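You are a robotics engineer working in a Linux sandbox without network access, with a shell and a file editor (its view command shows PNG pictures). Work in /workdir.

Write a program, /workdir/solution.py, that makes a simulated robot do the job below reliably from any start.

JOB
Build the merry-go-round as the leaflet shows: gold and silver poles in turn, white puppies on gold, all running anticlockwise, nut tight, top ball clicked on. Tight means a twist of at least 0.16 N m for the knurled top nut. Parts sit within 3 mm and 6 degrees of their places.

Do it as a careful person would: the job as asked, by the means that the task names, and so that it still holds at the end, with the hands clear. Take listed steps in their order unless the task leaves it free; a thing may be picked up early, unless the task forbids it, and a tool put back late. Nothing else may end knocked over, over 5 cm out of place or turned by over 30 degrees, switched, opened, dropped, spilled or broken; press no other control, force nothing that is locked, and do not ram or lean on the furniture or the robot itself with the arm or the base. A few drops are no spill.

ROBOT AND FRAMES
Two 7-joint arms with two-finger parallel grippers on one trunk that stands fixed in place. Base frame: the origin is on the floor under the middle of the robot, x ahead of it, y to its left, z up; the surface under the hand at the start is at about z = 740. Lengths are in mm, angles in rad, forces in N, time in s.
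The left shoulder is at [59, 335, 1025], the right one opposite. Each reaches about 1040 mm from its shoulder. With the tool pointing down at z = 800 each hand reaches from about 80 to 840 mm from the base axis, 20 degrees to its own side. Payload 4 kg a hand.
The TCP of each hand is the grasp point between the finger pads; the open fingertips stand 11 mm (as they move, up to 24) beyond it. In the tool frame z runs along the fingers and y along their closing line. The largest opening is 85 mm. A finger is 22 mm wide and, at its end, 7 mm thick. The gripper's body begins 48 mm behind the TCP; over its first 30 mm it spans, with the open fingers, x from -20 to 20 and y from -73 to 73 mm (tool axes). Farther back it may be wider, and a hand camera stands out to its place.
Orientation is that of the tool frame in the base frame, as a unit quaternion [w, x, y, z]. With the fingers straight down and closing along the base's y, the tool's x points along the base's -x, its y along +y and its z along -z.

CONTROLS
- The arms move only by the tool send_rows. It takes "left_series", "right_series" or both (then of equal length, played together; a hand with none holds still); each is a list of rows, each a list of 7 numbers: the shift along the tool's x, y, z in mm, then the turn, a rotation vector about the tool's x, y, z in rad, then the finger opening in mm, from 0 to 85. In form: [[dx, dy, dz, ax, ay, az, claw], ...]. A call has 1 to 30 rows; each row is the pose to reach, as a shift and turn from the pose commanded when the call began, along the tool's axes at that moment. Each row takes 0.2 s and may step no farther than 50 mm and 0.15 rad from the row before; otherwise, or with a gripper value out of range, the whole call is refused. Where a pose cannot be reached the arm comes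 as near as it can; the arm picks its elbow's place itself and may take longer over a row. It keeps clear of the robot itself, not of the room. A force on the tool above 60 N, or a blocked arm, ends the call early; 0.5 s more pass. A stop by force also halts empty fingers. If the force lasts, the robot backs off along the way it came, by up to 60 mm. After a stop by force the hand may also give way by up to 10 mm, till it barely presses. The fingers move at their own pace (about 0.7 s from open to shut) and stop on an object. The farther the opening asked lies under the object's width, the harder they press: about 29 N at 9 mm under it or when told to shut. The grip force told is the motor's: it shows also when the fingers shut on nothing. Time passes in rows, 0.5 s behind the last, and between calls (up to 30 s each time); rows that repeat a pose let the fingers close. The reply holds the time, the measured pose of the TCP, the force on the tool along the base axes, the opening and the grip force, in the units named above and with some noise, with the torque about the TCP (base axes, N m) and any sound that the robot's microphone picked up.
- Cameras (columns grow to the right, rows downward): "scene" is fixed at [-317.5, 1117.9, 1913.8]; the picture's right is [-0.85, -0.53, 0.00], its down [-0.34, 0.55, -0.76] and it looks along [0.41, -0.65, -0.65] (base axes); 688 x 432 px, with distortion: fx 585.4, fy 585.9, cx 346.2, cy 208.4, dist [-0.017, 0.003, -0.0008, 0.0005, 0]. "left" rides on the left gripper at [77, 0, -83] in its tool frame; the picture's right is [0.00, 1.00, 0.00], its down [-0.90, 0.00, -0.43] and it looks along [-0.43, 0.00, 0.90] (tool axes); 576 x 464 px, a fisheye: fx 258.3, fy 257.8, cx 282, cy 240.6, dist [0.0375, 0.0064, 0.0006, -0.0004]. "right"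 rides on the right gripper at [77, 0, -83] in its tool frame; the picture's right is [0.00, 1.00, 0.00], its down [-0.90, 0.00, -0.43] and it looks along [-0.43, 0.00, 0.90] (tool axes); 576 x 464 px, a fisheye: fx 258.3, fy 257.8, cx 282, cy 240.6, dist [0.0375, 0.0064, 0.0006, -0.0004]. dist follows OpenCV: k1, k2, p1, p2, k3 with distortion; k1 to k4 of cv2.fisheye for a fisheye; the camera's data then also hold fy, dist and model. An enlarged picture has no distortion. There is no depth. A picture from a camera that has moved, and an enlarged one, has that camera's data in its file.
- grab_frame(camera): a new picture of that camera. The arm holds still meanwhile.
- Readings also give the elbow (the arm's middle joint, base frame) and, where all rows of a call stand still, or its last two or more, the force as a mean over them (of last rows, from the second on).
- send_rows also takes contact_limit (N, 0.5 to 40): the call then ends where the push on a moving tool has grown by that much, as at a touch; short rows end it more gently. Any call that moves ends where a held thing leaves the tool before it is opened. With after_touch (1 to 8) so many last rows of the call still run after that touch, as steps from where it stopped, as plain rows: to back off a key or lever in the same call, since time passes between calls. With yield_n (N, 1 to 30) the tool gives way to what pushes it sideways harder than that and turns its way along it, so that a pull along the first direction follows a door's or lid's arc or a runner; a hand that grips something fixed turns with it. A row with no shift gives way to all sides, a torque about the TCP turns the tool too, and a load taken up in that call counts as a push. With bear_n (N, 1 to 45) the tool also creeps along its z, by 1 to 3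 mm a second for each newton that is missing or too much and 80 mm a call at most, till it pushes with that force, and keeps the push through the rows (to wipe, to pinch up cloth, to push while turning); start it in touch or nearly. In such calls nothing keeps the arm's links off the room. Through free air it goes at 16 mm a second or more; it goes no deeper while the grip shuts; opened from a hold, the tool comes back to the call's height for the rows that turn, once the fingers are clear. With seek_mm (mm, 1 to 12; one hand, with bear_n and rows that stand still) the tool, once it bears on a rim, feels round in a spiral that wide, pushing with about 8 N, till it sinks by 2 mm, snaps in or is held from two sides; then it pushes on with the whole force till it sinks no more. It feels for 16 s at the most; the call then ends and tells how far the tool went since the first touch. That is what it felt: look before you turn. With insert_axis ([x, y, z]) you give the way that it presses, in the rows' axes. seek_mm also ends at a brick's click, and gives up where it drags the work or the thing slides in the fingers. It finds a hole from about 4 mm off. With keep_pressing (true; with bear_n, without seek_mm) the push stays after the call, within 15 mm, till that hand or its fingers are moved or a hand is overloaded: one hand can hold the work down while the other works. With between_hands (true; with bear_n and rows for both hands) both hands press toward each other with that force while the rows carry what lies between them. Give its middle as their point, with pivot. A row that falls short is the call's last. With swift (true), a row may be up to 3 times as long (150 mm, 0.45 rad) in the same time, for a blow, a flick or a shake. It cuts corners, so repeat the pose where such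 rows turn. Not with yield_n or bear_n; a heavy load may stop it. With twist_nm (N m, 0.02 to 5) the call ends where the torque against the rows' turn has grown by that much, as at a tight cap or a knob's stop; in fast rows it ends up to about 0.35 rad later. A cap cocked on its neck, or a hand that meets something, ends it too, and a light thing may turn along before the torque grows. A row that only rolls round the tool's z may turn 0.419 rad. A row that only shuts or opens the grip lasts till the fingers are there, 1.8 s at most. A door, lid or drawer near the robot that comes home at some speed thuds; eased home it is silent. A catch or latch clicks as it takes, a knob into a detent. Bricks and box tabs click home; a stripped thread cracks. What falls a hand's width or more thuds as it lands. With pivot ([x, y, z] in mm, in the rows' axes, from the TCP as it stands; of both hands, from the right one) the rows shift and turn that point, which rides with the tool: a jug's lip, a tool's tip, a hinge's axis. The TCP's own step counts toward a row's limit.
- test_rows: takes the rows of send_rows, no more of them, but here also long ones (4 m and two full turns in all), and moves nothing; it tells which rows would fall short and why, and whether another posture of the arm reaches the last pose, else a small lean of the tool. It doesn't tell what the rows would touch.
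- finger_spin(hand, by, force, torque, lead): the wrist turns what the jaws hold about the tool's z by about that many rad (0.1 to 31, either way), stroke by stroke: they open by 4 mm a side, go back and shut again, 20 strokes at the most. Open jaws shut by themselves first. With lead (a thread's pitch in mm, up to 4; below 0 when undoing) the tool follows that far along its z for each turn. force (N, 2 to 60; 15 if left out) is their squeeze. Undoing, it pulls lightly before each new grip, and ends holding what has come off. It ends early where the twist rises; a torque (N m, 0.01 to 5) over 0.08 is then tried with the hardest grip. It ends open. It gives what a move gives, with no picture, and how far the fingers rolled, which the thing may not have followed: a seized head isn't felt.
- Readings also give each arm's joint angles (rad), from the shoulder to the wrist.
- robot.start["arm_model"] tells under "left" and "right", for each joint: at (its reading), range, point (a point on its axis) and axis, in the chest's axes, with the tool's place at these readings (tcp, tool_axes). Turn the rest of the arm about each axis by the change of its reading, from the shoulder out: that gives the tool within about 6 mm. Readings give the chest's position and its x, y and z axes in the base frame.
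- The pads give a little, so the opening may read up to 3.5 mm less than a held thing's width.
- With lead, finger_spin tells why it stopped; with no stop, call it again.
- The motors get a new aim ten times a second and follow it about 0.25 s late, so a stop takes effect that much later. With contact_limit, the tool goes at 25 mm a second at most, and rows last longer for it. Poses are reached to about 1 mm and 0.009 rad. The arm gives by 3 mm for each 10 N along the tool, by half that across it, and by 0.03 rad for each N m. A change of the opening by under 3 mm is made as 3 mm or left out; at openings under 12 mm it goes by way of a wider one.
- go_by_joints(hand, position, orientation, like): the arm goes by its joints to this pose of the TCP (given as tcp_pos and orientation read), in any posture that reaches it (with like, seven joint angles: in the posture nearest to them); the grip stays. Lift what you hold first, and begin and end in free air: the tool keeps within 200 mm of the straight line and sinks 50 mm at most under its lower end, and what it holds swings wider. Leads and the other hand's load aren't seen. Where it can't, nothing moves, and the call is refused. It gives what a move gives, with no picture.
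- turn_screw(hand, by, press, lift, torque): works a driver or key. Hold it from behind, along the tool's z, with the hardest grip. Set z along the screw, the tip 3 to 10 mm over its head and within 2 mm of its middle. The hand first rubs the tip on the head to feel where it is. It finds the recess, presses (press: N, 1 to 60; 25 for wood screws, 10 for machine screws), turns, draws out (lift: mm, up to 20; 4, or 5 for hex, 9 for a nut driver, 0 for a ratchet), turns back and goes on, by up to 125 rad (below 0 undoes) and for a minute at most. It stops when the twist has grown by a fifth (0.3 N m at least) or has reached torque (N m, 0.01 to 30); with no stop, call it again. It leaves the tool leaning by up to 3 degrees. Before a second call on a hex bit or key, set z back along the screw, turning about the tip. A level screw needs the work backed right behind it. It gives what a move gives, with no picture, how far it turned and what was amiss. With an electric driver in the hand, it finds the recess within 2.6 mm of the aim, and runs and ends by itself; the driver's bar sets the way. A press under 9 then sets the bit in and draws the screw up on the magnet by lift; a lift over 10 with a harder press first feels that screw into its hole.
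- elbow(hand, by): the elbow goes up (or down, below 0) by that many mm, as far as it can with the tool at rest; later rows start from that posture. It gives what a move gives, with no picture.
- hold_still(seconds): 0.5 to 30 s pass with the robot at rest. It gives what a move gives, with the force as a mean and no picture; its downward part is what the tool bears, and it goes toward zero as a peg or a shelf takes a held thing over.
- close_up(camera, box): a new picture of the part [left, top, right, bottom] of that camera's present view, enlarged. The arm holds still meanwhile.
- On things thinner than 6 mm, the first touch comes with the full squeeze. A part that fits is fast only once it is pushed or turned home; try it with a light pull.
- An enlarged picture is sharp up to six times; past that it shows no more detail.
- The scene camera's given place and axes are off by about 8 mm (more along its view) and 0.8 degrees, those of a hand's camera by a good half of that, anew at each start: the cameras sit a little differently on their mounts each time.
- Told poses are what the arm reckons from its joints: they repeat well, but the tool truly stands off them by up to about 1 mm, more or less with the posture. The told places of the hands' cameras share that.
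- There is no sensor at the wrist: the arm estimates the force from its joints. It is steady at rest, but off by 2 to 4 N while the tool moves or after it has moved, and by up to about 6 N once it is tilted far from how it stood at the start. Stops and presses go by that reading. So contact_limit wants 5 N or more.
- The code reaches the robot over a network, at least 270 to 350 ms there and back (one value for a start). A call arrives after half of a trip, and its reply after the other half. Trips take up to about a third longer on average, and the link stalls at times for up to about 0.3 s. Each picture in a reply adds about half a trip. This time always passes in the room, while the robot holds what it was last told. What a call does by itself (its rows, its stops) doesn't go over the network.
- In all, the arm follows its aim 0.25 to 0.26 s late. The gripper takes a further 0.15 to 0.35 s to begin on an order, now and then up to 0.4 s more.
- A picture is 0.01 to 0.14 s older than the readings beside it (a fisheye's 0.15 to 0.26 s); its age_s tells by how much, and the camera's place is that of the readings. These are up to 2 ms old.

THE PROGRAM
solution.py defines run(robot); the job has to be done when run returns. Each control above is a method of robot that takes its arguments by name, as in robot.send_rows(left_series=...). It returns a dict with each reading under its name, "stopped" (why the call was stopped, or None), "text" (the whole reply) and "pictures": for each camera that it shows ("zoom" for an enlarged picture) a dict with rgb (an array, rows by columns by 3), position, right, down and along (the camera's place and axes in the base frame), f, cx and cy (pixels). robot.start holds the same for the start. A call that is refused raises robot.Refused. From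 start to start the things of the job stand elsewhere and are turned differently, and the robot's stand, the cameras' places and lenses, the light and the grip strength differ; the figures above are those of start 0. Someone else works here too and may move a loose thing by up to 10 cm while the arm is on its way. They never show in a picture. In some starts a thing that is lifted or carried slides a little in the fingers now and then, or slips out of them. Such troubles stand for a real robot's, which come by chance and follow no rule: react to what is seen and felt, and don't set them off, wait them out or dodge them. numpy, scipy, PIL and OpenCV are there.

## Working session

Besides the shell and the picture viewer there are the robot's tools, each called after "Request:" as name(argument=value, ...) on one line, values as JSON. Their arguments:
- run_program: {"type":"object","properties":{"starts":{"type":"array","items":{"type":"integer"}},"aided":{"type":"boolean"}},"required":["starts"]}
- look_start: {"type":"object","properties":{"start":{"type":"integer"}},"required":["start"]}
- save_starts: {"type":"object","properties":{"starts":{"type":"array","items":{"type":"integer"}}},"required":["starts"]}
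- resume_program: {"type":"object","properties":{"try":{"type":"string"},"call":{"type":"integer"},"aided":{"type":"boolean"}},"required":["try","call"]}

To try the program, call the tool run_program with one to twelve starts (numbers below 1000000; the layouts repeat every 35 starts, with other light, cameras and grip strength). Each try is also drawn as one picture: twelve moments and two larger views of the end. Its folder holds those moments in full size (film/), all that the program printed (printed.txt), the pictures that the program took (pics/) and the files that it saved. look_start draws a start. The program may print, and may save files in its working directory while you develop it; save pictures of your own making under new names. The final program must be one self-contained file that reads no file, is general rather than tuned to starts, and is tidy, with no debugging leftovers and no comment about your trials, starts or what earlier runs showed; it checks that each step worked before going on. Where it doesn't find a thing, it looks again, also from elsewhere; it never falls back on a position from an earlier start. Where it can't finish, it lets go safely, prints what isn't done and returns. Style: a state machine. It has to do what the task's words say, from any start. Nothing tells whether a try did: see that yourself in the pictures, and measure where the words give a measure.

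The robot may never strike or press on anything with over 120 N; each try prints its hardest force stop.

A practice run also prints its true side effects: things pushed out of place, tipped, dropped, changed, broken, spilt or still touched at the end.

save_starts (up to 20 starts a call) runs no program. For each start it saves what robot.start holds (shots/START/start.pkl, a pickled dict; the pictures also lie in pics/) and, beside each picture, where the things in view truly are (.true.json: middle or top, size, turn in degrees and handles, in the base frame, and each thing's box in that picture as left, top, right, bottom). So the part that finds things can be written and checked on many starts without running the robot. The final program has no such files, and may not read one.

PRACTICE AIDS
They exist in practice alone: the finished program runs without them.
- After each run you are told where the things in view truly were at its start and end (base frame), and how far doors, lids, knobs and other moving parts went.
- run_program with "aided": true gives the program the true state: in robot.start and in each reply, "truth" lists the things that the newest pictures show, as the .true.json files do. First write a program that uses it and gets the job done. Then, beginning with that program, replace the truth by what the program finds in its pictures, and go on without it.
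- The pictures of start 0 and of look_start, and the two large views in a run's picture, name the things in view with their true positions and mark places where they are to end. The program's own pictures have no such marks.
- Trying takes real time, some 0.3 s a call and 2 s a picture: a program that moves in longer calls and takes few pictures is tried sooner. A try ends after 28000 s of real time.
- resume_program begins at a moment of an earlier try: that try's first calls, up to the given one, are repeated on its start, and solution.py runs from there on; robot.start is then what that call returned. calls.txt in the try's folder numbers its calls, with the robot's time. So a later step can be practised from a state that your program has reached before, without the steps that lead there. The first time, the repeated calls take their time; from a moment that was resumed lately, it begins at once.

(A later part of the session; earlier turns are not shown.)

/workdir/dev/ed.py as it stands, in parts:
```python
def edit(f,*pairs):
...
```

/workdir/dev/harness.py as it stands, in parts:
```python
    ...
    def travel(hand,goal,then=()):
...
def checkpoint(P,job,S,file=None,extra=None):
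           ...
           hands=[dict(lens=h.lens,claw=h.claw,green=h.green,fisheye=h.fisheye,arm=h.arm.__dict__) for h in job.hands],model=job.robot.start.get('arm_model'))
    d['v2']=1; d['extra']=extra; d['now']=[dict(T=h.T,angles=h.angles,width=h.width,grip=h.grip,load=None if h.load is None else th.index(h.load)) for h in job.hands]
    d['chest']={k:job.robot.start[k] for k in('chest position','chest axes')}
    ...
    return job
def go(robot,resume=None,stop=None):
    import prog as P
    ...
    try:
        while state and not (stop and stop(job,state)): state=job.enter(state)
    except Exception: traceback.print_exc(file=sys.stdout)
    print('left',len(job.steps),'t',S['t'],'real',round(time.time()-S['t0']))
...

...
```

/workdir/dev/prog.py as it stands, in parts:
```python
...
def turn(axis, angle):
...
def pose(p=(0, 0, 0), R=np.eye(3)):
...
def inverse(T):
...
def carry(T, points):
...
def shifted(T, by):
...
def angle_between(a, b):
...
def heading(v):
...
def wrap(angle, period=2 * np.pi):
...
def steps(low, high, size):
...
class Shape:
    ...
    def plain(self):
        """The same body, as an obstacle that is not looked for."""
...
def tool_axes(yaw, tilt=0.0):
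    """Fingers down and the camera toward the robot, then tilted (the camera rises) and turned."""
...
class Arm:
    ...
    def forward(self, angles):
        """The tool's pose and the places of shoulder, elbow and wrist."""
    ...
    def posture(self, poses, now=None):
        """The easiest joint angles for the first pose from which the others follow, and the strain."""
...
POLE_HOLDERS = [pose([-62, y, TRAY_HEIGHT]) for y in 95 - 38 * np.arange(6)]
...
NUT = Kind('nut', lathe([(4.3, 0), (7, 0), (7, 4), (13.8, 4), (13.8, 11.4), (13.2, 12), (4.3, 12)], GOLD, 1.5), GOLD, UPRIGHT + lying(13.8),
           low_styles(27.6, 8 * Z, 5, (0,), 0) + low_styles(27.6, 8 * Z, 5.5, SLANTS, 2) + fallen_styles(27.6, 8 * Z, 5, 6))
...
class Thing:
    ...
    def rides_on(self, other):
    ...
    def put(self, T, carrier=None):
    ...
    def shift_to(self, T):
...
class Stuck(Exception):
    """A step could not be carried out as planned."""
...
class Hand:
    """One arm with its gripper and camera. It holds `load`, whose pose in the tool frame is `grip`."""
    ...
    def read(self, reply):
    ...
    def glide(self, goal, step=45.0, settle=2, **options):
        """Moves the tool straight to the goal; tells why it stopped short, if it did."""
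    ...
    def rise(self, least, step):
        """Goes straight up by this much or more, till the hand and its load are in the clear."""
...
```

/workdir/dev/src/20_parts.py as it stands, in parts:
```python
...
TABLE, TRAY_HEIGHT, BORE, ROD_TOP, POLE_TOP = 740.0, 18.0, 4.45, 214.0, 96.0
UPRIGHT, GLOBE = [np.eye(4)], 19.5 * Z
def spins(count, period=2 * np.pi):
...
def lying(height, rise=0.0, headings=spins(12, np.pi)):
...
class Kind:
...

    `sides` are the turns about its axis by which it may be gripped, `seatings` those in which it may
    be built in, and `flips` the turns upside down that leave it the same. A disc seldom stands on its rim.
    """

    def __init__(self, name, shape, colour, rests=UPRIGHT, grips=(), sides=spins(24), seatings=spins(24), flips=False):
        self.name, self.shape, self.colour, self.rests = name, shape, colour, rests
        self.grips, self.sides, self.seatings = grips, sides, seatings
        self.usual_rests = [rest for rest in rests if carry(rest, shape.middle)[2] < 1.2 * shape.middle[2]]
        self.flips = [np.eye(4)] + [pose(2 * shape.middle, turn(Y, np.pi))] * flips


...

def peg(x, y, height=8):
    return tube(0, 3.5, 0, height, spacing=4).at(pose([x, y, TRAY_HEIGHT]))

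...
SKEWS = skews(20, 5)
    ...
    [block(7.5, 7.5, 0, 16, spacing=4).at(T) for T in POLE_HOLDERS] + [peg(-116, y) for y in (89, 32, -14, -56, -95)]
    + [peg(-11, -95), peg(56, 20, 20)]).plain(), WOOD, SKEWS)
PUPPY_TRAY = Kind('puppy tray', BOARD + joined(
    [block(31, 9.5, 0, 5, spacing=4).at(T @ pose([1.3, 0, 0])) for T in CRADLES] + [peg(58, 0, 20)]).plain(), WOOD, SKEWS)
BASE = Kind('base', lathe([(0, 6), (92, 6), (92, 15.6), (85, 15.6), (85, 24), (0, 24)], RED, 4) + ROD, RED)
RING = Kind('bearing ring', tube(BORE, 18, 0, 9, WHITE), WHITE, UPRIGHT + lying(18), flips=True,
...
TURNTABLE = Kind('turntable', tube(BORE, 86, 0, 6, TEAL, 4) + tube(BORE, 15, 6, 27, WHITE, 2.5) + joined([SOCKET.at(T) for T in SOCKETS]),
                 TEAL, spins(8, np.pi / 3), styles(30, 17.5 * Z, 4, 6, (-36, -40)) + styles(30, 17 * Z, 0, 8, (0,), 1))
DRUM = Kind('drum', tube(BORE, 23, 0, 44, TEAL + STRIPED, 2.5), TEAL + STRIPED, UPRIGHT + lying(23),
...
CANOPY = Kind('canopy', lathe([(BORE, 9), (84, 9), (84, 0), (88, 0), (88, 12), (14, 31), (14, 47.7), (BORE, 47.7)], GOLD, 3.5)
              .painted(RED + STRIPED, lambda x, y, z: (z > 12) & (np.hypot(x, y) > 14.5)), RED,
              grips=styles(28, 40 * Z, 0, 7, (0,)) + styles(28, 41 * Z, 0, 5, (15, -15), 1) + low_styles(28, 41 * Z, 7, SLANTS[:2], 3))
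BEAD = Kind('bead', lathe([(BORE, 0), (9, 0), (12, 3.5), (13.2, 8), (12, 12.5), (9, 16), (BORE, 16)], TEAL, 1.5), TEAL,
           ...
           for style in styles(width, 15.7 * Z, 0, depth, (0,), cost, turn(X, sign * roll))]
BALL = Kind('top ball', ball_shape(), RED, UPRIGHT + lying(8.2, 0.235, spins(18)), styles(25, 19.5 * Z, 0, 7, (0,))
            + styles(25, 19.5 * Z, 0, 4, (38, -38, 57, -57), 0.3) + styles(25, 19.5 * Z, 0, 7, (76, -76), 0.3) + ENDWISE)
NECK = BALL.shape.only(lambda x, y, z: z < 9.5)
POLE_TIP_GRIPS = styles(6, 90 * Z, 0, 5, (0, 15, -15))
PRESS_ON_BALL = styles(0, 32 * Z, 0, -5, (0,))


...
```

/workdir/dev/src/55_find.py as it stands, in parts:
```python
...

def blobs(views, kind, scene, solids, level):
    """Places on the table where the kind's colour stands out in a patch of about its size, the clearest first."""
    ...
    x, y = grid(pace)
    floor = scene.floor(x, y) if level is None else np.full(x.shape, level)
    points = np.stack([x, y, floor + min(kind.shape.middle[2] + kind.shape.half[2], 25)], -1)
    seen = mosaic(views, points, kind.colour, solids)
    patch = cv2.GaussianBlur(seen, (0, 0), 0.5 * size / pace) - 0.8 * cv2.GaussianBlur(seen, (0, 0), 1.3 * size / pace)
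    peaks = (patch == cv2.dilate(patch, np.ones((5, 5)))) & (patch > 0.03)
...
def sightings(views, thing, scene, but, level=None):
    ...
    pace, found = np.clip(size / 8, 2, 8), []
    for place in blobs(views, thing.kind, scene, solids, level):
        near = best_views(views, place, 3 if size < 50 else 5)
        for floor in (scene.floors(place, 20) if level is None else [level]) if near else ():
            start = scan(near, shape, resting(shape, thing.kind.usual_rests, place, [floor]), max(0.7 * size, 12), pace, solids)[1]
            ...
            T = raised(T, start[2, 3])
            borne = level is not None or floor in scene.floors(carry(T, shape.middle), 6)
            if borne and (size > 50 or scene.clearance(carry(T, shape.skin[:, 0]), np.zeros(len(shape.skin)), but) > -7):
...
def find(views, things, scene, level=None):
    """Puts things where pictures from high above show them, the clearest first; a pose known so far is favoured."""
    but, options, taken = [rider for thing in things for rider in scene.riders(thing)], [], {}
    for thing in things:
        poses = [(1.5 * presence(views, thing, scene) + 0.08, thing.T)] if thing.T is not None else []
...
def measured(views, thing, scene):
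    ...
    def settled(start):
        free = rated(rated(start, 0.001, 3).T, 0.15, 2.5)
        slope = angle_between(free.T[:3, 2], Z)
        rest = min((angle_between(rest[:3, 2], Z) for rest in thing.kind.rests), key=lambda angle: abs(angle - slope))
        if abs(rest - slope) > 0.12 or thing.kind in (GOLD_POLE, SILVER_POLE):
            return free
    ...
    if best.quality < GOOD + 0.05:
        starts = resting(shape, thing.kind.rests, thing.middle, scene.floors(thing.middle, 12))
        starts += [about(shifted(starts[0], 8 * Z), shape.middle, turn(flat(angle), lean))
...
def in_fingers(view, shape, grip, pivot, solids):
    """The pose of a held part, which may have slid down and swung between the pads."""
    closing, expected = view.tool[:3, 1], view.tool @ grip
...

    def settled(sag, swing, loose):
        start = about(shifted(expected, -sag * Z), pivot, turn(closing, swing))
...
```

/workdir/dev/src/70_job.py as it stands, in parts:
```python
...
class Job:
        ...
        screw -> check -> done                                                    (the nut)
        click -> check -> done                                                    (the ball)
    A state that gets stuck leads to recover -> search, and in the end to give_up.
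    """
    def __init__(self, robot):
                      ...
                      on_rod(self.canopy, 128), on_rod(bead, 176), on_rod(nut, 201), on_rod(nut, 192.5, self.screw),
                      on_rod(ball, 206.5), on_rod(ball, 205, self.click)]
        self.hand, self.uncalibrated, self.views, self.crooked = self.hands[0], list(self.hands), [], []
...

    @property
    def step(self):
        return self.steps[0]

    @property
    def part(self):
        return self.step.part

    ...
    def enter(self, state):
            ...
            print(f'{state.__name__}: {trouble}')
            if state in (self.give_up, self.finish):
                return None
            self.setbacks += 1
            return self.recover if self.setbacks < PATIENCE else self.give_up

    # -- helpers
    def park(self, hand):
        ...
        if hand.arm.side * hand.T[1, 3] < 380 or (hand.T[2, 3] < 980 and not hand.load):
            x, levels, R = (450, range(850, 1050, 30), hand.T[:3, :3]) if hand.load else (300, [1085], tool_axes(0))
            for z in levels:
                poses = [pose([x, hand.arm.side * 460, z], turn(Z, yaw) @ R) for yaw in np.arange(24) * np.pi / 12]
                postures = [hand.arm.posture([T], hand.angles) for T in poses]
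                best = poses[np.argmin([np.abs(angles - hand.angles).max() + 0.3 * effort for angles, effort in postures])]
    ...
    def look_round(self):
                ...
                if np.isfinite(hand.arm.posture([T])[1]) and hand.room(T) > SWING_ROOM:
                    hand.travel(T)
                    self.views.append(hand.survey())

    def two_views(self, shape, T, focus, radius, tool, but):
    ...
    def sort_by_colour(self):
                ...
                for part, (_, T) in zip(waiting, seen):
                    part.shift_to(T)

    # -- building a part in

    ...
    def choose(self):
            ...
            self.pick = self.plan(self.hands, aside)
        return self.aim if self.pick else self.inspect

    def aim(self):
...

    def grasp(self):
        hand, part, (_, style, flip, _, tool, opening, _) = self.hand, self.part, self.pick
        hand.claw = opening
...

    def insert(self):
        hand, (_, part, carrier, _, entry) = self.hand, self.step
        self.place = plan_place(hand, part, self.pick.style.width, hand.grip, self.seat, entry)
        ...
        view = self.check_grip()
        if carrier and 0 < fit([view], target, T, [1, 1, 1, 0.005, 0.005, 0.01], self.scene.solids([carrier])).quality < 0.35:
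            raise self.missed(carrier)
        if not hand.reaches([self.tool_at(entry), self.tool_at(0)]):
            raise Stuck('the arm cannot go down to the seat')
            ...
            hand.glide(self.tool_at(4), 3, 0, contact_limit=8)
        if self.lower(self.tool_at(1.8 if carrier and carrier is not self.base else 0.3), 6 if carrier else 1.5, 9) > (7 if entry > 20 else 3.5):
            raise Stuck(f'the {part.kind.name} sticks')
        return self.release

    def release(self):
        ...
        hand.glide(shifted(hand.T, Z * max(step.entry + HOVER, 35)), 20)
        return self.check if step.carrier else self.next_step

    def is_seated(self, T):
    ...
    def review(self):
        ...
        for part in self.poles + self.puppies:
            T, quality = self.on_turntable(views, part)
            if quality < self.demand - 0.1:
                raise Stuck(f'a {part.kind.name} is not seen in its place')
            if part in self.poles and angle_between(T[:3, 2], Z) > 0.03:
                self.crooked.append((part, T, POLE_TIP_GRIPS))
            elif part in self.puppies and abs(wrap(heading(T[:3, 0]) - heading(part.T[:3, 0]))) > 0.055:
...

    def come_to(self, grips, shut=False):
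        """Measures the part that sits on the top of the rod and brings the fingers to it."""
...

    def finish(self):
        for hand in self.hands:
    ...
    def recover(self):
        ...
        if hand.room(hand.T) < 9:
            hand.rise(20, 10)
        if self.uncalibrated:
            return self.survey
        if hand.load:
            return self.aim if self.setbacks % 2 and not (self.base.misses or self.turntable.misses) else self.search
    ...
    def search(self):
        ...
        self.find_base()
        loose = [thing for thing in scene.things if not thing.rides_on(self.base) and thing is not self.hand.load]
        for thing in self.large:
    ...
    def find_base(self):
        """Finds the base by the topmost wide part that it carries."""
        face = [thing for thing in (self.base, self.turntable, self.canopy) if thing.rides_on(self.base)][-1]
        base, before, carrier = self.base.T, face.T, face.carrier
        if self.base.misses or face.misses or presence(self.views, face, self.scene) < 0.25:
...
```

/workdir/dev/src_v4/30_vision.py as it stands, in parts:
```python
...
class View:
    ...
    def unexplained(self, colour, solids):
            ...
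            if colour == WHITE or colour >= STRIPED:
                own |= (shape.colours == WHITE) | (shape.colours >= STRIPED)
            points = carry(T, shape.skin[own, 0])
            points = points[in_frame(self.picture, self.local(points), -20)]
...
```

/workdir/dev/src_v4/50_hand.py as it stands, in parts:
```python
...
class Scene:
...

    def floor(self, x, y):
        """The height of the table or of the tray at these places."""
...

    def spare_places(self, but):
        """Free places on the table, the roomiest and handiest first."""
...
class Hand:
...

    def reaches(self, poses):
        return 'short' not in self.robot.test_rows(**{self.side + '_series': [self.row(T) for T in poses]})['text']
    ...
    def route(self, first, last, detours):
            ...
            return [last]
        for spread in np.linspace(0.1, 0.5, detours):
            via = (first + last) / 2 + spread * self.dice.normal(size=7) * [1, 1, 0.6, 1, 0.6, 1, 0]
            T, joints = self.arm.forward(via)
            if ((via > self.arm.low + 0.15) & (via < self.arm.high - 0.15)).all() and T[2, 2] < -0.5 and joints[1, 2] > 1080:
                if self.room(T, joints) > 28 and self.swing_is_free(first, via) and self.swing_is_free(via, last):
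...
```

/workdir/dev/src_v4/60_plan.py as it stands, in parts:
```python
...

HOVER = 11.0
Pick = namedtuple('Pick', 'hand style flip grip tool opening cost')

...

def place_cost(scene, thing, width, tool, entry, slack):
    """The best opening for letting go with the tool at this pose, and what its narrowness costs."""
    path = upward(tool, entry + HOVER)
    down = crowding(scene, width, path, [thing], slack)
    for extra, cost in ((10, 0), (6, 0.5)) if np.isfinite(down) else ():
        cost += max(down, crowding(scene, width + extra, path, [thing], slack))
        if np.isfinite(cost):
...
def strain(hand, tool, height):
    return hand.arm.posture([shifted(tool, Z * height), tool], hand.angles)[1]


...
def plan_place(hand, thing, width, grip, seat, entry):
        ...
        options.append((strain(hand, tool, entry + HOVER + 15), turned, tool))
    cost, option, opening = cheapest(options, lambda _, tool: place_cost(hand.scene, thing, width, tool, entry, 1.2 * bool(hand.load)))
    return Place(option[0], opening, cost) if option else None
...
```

View /workdir/start0/pics/000_scene.png

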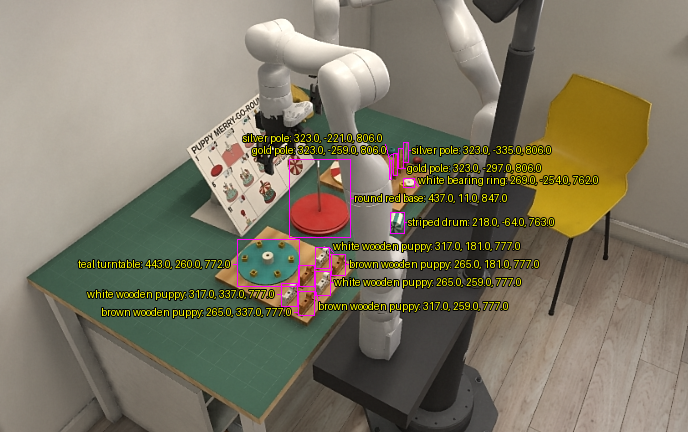

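```bash
cd /workdir/dev; python3 - <<'E'
from ed import *
# parts
edit('20_parts.py',
("""    be built in, and `flips` the turns upside down that leave it the same. A disc seldom stands on its rim.
    \"\"\"

    def __init__(self, name, shape, colour, rests=UPRIGHT, grips=(), sides=spins(24), seatings=spins(24), flips=False):
        self.name, self.shape, self.colour, self.rests = name, shape, colour, rests
""","""    be built in, and `flips` the turns upside down that leave it the same. A disc seldom stands on its rim.
    For a thing on which others may come to lie, `deck` gives the height of its top at x and y.
    \"\"\"

    def __init__(self, name, shape, colour, rests=UPRIGHT, grips=(), sides=spins(24), seatings=spins(24), flips=False, deck=None):
        self.name, self.shape, self.colour, self.rests, self.deck = name, shape, colour, rests, deck
"""),
("""def peg(x, y, height=8):""","""def tray_deck(x, y):
    return np.where((abs(x) < BOARD.half[0]) & (abs(y) < BOARD.half[1]), TRAY_HEIGHT, -np.inf)


def round_deck(radii, heights):
    return lambda x, y: np.interp(np.hypot(x, y), radii, heights, right=-np.inf)


def peg(x, y, height=8):"""),
("peg(56, 20, 20)]).plain(), WOOD, SKEWS)","peg(56, 20, 20)]).plain(), WOOD, SKEWS, deck=tray_deck)"),
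("[peg(58, 0, 20)]).plain(), WOOD, SKEWS)","[peg(58, 0, 20)]).plain(), WOOD, SKEWS,\n    deck=tray_deck)"),
("RED, 4) + ROD, RED)","RED, 4) + ROD, RED,\n            deck=round_deck([85], [24]))"),
("+ styles(30, 17 * Z, 0, 8, (0,), 1))","+ styles(30, 17 * Z, 0, 8, (0,), 1),\n                 deck=round_deck([86], [6]))"),
("""(np.hypot(x, y) > 14.5)), RED,
""","""(np.hypot(x, y) > 14.5)), RED, deck=round_deck([14, 88], [31, 12]),
"""),
("""UPRIGHT + lying(8.2, 0.235, spins(18)), styles(25, 19.5 * Z, 0, 7, (0,))
            + styles(25, 19.5 * Z, 0, 4, (38, -38, 57, -57), 0.3) + styles(25, 19.5 * Z, 0, 7, (76, -76), 0.3) + ENDWISE)""",
"""UPRIGHT + lying(8.2, 0.235, spins(18)) + lying(16.2, -0.21, spins(12)),
            styles(25, GLOBE, 0, 7, (0, 76, -76)) + styles(25, GLOBE, 0, 4, (-38, -57)) + styles(25, GLOBE, 0, 4, (38, 57), 2) + ENDWISE)"""),
("PRESS_ON_BALL = styles(0, 32 * Z, 0, -5, (0,))\n",""))
edit('30_vision.py',("""                own |= (shape.colours == WHITE) | (shape.colours >= STRIPED)
""","""                own |= (shape.colours == WHITE) | (shape.colours >= STRIPED) | (shape is SILVER_POLE.shape)
"""))
between('50_hand.py','    def floor(self, x, y):','    def spare_places','''    def floor(self, points, but=()):
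        """The height at which a thing would come to lie under each of these points."""
        decks = [thing.T[2, 3] + thing.kind.deck(*np.moveaxis(carry(inverse(thing.T), points)[..., :2], -1, 0))
                 for thing in self.things if thing.kind.deck and thing.T is not None and thing not in but]
        return np.max([np.full(points.shape[:-1], TABLE), *decks], axis=0)

    def floors(self, place, reach, but):
        """The heights that the floor has within this reach of the place."""
        heights = self.floor(place + reach * np.array([0 * X, X, -X, Y, -Y]), but)
        return [height for k, height in enumerate(heights) if (np.abs(heights[:k] - height) > 6).all()]

''')
edit('50_hand.py',
("""        for spread in np.linspace(0.1, 0.5, detours):
""","""        steepest = max(-0.5, *(self.arm.forward(angles)[0][2, 2] + 0.1 for angles in (first, last)))
        for spread in np.linspace(0.1, 0.5, detours):
"""),("T[2, 2] < -0.5 and joints","T[2, 2] < steepest and joints"),
("""    def reaches(self, poses):""","""    def press_home(self):
        \"\"\"Pushes the load down ever harder till it snaps in; tells whether it did.\"\"\"
        rest, top = self.force[2], self.T[2, 3]
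        while not self.snapped and self.force[2] - rest < 45 and top - self.T[2, 3] < 7:
            self.send([self.row(shifted(self.T, -1.2 * Z))] * 2)
        return self.snapped

    def reaches(self, poses):"""))
edit('55_find.py',
("def blobs(views, kind, scene, solids, level):","def blobs(views, kind, scene, but, level):"),
("    floor = scene.floor(x, y) if level is None else np.full(x.shape, level)\n","    floor = scene.floor(np.stack([x, y, np.full(x.shape, TABLE)], -1), but) if level is None else np.full(x.shape, level)\n"),
("    seen = mosaic(views, points, kind.colour, solids)\n","    seen = mosaic(views, points, kind.colour, scene.solids(but))\n"),
("blobs(views, thing.kind, scene, solids, level):","blobs(views, thing.kind, scene, but, level):"),
("(scene.floors(place, 20) if level","(scene.floors(place, 20, but) if level"),
("floor in scene.floors(carry(T, shape.middle), 6)","np.abs(scene.floors(carry(T, shape.middle), 6, but) - floor).min() < 7"),
("""    but, options, taken = [rider for thing in things for rider in scene.riders(thing)], [], {}
""","""    but, options = [rider for thing in things for rider in scene.riders(thing)], []
    taken = {other: other.middle[:2] for other in scene.things
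             if other not in but and other.T is not None and any(other.kind.colour == thing.kind.colour and other.shape.radius < 60 for thing in things)}
"""),
("""        free = rated(rated(start, 0.001, 3).T, 0.15, 2.5)
""","""        free = rated(rated(start, 0.001, 3).T, 0.15, 2.5)
        if thing.kind is BALL:
            return rated(with_neck(views, free.T, solids).T, 0.15, 1.5)
"""),
("scene.floors(thing.middle, 12))","scene.floors(thing.middle, 12, [thing]))"))
between('55_find.py','    def settled(sag, swing, loose):',None,'''    def settled(sag, swing, roll, loose):
        start = about(shifted(expected, -sag * Z), pivot, turn(closing, swing) @ turn(level, roll))
        T, quality = fit([view], shape, start, [0.4, 0.8, 0.6 * loose, 0.01 + abs(roll) / 4, 0.015 * loose, 0.01], solids, 1 + loose / 2, axes, pivot)
        return Fit(T, quality - 0.03 * (loose > 1) - 0.3 * np.hypot(swing, roll))

    best = settled(0, 0, 0, 1)
    swings = (0,) if best.quality > GOOD else (0, 0.07, -0.07, 0.16, -0.16)
    rolls = (0, 0.2, -0.2) if shape is BALL.shape else (0,)
    return best_of([best] + [settled(*slip, 3) for slip in itertools.product((0, 2.5, 5, 7.5, 10), swings, rolls)])
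''')
edit('55_find.py',('"""The pose of a held part, which may have slid down and swung between the pads."""','"""The pose of a held part, which may have slid down and swung between the pads; the ball may also have rolled."""'))
edit('60_plan.py',
("""def place_cost(scene, thing, width, tool, entry, slack):
    \"\"\"The best opening for letting go with the tool at this pose, and what its narrowness costs.\"\"\"
    path = upward(tool, entry + HOVER)
    down = crowding(scene, width, path, [thing], slack)
    for extra, cost in ((10, 0), (6, 0.5)) if np.isfinite(down) else ():
        cost += max(""","""def place_cost(scene, thing, width, seat, tool, entry, slack):
    \"\"\"The best opening for letting go with the tool at this pose, and what narrowness and a blocked view cost.\"\"\"
    path = upward(tool, entry + HOVER)
    down = crowding(scene, width, path, [thing], slack)
    sight = np.linspace(carry(path[-1], LENS[:3, 3]), carry(seat, thing.shape.middle) + Z * (entry + HOVER), 24)
    blind = 4.0 * (scene.clearance(sight, np.zeros(len(sight)), [thing]) < 7)
    for extra, cost in ((10, 0), (6, 0.5)) if np.isfinite(down) else ():
        cost += blind + max("""),
("""    return hand.arm.posture([shifted(tool, Z * height), tool], hand.angles)[1]
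""","""    \"\"\"How hard it is for the arm to come down to this pose; it keeps out of the place where the other one waits.\"\"\"
    across = -hand.arm.side * tool[1, 3]
    return hand.arm.posture([shifted(tool, Z * height), tool], hand.angles)[1] + np.exp(across / 25 - 7) if across < 215 else np.inf
"""),
("lambda _, tool: place_cost(hand.scene, thing, width, tool, entry, 1.2 * bool(hand.load)))","lambda *poses: place_cost(hand.scene, thing, width, *poses, entry, 1.2 * bool(hand.load)))"))
E
grep -n "floors\|\.floor(" src/*.py
```

```text
src/50_hand.py:34:    def floors(self, place, reach, but):
src/50_hand.py:36:        heights = self.floor(place + reach * np.array([0 * X, X, -X, Y, -Y]), but)
src/55_find.py:36:    floor = scene.floor(np.stack([x, y, np.full(x.shape, TABLE)], -1), but) if level is None else np.full(x.shape, level)
src/55_find.py:47:def resting(shape, rests, place, floors):
src/55_find.py:48:    """The poses in which a thing may rest on one of these floors with its middle over the place."""
src/55_find.py:49:    return [shifted(rest, [*(place - carry(rest, shape.middle))[:2], floor]) for rest in rests for floor in floors]
src/55_find.py:59:        for floor in (scene.floors(place, 20, but) if level is None else [level]) if near else ():
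src/55_find.py:63:            borne = level is not None or np.abs(scene.floors(carry(T, shape.middle), 6, but) - floor).min() < 7
src/55_find.py:139:        starts = resting(shape, thing.kind.rests, thing.middle, scene.floors(thing.middle, 12, [thing]))
src/70_job.py:555:            part.put(resting(part.shape, UPRIGHT, part.middle, self.scene.floors(part.middle, 0))[0])
```

```bash
cd /workdir/dev; python3 - <<'E'
from ed import *
edit('55_find.py',("""    taken = {other: other.middle[:2] for other in scene.things
             if other not in but and other.T is not None and any(other.kind.colour == thing.kind.colour and other.shape.radius < 60 for thing in things)}
""","""    taken = {twin: twin.middle[:2] for twin in scene.things
             if twin not in but and twin.T is not None and any(twin.kind is thing.kind for thing in things)}
"""))
edit('60_plan.py',("""    across = -hand.arm.side * tool[1, 3]
    return hand.arm.posture([shifted(tool, Z * height), tool], hand.angles)[1] + np.exp(across / 25 - 7) if across < 215 else np.inf
""","""    apart = np.linalg.norm((carry(tool, -300 * Z) - WAITING * [1, -hand.arm.side, 1])[:2]) - 200
    return hand.arm.posture([shifted(tool, Z * height), tool], hand.angles)[1] + 2 * np.exp(-apart / 25) if apart > 0 else np.inf
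"""),("HOVER = 11.0\n","HOVER, WAITING = 11.0, np.array([300, 460, 1085.0])\n"))
edit('70_job.py',
("""        click -> check -> done                                                    (the ball)
""",""),
("""                      on_rod(ball, 206.5), on_rod(ball, 205, self.click)]""","""                      on_rod(ball, 205)]"""),
("""            if state in (self.give_up, self.finish):
                return None
            self.setbacks += 1
            return self.recover if self.setbacks < PATIENCE else self.give_up
""","""            if state in (self.give_up, self.finish):
                return None
            self.setbacks += 1
            return self.recover if self.setbacks < PATIENCE + 2 else self.give_up
"""),
("""            x, levels, R = (450, range(850, 1050, 30), hand.T[:3, :3]) if hand.load else (300, [1085], tool_axes(0))
            for z in levels:
                poses = [pose([x, hand.arm.side * 460, z], turn(Z, yaw) @ R) for yaw in np.arange(24) * np.pi / 12]
""","""            places, R = ([(450, 460, z) for z in range(850, 1050, 30)], hand.T[:3, :3]) if hand.load else ([WAITING], tool_axes(0))
            for x, y, z in places:
                poses = [pose([x, hand.arm.side * y, z], turn(Z, yaw) @ R) for yaw in np.arange(24) * np.pi / 12]
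"""),
("""                    hand.travel(T)
                    self.views.append(hand.survey())
""","""                    with contextlib.suppress(Stuck):
                        hand.travel(T)
                    self.views.append(hand.survey())
"""),
("""        return self.aim if self.pick else self.inspect
""","""        if not self.pick and self.passes > 2 and not self.part.misses:
            self.part.misses.append(self.part.middle)
            raise Stuck(f'the {self.part.kind.name} cannot be gripped')
        in_the_way = np.linalg.norm(self.part.middle - carry(self.seat, self.part.shape.middle)) < 20
        return self.aim if self.pick and not in_the_way else self.inspect
"""),
("""        part.shift_to(T)
        part.misses.clear()
        if self.step.carrier and self.is_seated(T):""","""        part.shift_to(self.squared(T) if part in self.poles else T)
        part.misses.clear()
        if self.step.carrier and self.is_seated(T):"""),
("""    def grasp(self):
""","""    def squared(self, T):
        \"\"\"A pole's pose; in a holder of the tray it is turned as the holder is, so that the grip cannot wedge it there.\"\"\"
        if all(np.linalg.norm((self.pole_tray.T @ holder - T)[:3, 3]) > 8 for holder in POLE_HOLDERS) or T[2, 2] < 0.98:
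            return T
        return T @ pose(R=turn(Z, wrap(heading(self.pole_tray.T[:3, 0]) - heading(T[:3, 0]), np.pi / 2)))

    def grasp(self):
"""),
("""        if carrier and 0 < fit([view], target, T, [1, 1, 1, 0.005, 0.005, 0.01], self.scene.solids([carrier])).quality < 0.35:
            raise self.missed(carrier)
""","""        if carrier and not self.stands(view, carrier, target, T):
            raise self.missed(carrier)
"""),
("""        if self.lower(self.tool_at(1.8 if carrier and carrier is not self.base else 0.3), 6 if carrier else 1.5, 9) > (7 if entry > 20 else 3.5):
            raise Stuck(f'the {part.kind.name} sticks')
        return self.release
""","""        self.slide_home(1.8 if carrier and carrier is not self.base else 0.3)
        if part.kind is BALL and carrier and not hand.press_home():
            raise Stuck('the ball does not click')
        return self.release
"""),
("""    def insert(self):
""","""    def slide_home(self, height):
        \"\"\"Lowers the part to this height over its seat; where it catches on the way, it is eased a little aside.\"\"\"
        goal, step = self.tool_at(height), self.step
        for offset in FEELERS[1:8] if step.carrier else [0 * X]:
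            short = self.lower(goal, 6 if step.carrier else 1.5, 9)
            if short < (7 if step.entry > 20 else 3.5):
                return
            self.hand.glide(shifted(goal, 0.4 * offset + min(short + 4, max(short, step.entry - 4)) * Z), 2, 0)
        raise Stuck(f'the {self.part.kind.name} sticks')

    def stands(self, view, carrier, target, T):
        \"\"\"Whether the carrier is still where it was measured, by the close view or else by a wide one.\"\"\"
        doubt, scene = [1, 1, 1, 0.005, 0.005, 0.01], self.scene
        quality = (fit([view], target, T, doubt, scene.solids([carrier])).quality
                   or fit([self.hand.survey()], self.face.shape, self.face.T, doubt, scene.solids([self.face])).quality)
        return not 0 < quality < 0.35

    def insert(self):
"""),
("""        return self.check if step.carrier else self.next_step
""","""        return self.next_step if not step.carrier else self.done if step.part.kind is BALL else self.check
"""),
("""    @property
    def demand(self):""","""    @property
    def face(self):
        \"\"\"The topmost wide part of the merry-go-round.\"\"\"
        return [thing for thing in (self.base, self.turntable, self.canopy) if thing.rides_on(self.base)][-1]

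    @property
    def demand(self):"""),
("""        face = [thing for thing in (self.base, self.turntable, self.canopy) if thing.rides_on(self.base)][-1]
        base, before""","""        face = self.face
        base, before"""),
("""            T, quality = self.on_turntable(views, part)
            if quality < self.demand - 0.1:
                raise""","""            T, quality = self.on_turntable(views, part)
            if quality < self.demand - 0.1:
                T, quality = self.on_turntable(self.views_of(part, self.hand.T), part)
            if quality < self.demand - 0.1:
                raise"""),
("thing is not self.hand.load]","all(thing is not hand.load for hand in self.hands)]"),
("self.scene.floors(part.middle, 0))","self.scene.floors(part.middle, 0, [part]))"),
("""            hand.rise(20, 10)
        if self.uncalibrated:""","""            hand.rise(20, 10)
        if self.setbacks >= PATIENCE:
            return self.give_up
        if self.uncalibrated:"""),
)
between('70_job.py','    def come_to(self','    def finish(self)','''    def come_to_nut(self):
        """Measures the nut on the top of the rod and brings the open fingers round it."""
        nut = self.part
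        pick = plan_pick(self.hands, nut, NUT.grips[:1])
        if not pick:
            raise Stuck('the nut is out of reach')
        self.use(pick.hand)
        views = self.views_of(nut, pick.tool)
        T, quality = best_of(located(views, nut.shape, [shifted(nut.T, -sunk * Z)], 4, [2, 2, 3, 0.01, 0.01, 0.001],
                                     self.scene.solids([nut])) for sunk in (0, 4, 8))
        if quality < self.demand:
            raise self.missed(self.base)
        shift = carry(T, nut.shape.middle) - nut.middle
        self.base.put(shifted(self.base.T, shift * [1, 1, 0]))
        self.base.misses.clear()
        nut.shift_to(shifted(nut.T, shift * Z))
        tool, self.hand.claw = shifted(pick.tool, shift), pick.opening
        self.hand.travel(shifted(tool, 25 * Z), [tool])
        self.descend(tool)

    def screw(self):
        """Turns the nut till the twist rises well over what counts as tight."""
        self.come_to_nut()
        hand = self.hand
        for by, torque in TWISTS:
            stopped = hand.read(self.robot.finger_spin(hand=hand.side, by=by, lead=PITCH, torque=torque))['stopped']
            if stopped:
                break
        hand.claw = hand.width
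        hand.rise(35, 20)
        if 'torque asked' not in (stopped or ''):
            raise Stuck(f'the nut is not tight: {stopped}')
        self.part.put(self.seat, self.base)
        return self.check

''')
E
sed -i 's/quietly(.located.,lambda r,views,shape,starts,reach,doubt,solids,\*\*k/quietly("located",lambda r,views,shape,starts,reach,doubt,solids,**k/' harness.py; python3 build.py; grep -n "snap" ../runs/026_*/log.txt | cut -c1-170; grep -n "next_step top ball" ../runs/026_start{2,4,9,12,10,16}/log.txt | awk -F: '!s[$1]++'; grep -B3 -A12 "def restore" harness.py | grep steps
```

```text
../runs/026_start10/log.txt:564:   call 1120 send_rows stopped=None {'heard': 'snap'}  right: F=[-0.6, -1.0, 10.1] w=0.0 p=[581.0, -22.2, 1000.4]
../runs/026_start11/log.txt:449:   call 895 send_rows stopped=None {'heard': 'snap'}  right: F=[-3.3, -0.4, 8.7] w=0.0 p=[496.5, -43.0, 1000.3]
../runs/026_start13/log.txt:446:   call 909 send_rows stopped=None {'heard': 'snap'}  left: F=[-0.5, -0.1, 18.6] w=0.0 p=[335.3, 63.8, 1000.6]
../runs/026_start16/log.txt:496:   call 1037 send_rows stopped=None {'heard': 'snap'}  left: F=[-0.6, 1.5, 9.4] w=0.0 p=[396.4, 9.3, 1001.3]
../runs/026_start6/log.txt:578:   call 1094 send_rows stopped=None {'heard': 'snap'}  left: F=[-4.0, 1.0, 20.2] w=0.0 p=[453.5, 71.1, 1000.5]
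../runs/026_start2/log.txt:422:[857 t=1914 real=2580] next_step top ball
../runs/026_start4/log.txt:407:[817 t=1780 real=2455] next_step top ball
../runs/026_start9/log.txt:438:[847 t=1921 real=2648] next_step top ball
../runs/026_start12/log.txt:455:[888 t=1939 real=2638] next_step top ball
../runs/026_start10/log.txt:440:[846 t=1860 real=2535] next_step top ball
../runs/026_start16/log.txt:416:[862 t=1879 real=2600] next_step top ball
    job.steps=job.steps[len(job.steps)-d['left']-3*('v2' not in d):]; job.scene.table=d['table']
```

```bash
cd /workdir/dev; python3 - <<'E'
s=open('harness.py').read()
s=s.replace("d['v2']=1;","d['v2']=d['v3']=1;").replace("job.steps[len(job.steps)-d['left']-3*('v2' not in d):]","job.steps[len(job.steps)-d['left']+('v3' not in d):]")
s=s.replace("def go(robot,resume=None,stop=None):","def go(robot,resume=None,stop=None,setup=None):").replace("    try:\n        while state and not","    if setup: setup(P,job)\n    try:\n        while state and not")
open('harness.py','w').write(s)
E
cat > ../solution.py <<'E'
import sys; sys.path.insert(0,'/workdir/dev')
import harness, numpy as np
def run(robot):
    def setup(P,job):
        job.steps=job.steps[-1:]
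        f=P.Hand.press_home
        def g(h):
            z0,f0=h.T[2,3],h.force[2]; r=f(h); out=[(r,round(h.T[2,3]-z0,1),round(h.force[2]-f0,1))]
            for k in range(14):
                if h.force[2]-f0>46: break
                h.send([h.row(P.shifted(h.T,-1.2*P.Z))]*2); out.append((round(h.T[2,3]-z0,1),round(h.force[2]-f0,1)))
            print('press',round(np.degrees(P.angle_between(h.T[:3,2],-P.Z))),*out); return r
        P.Hand.press_home=g
    harness.go(robot,setup=setup)
E
```

```text
(no output)
```

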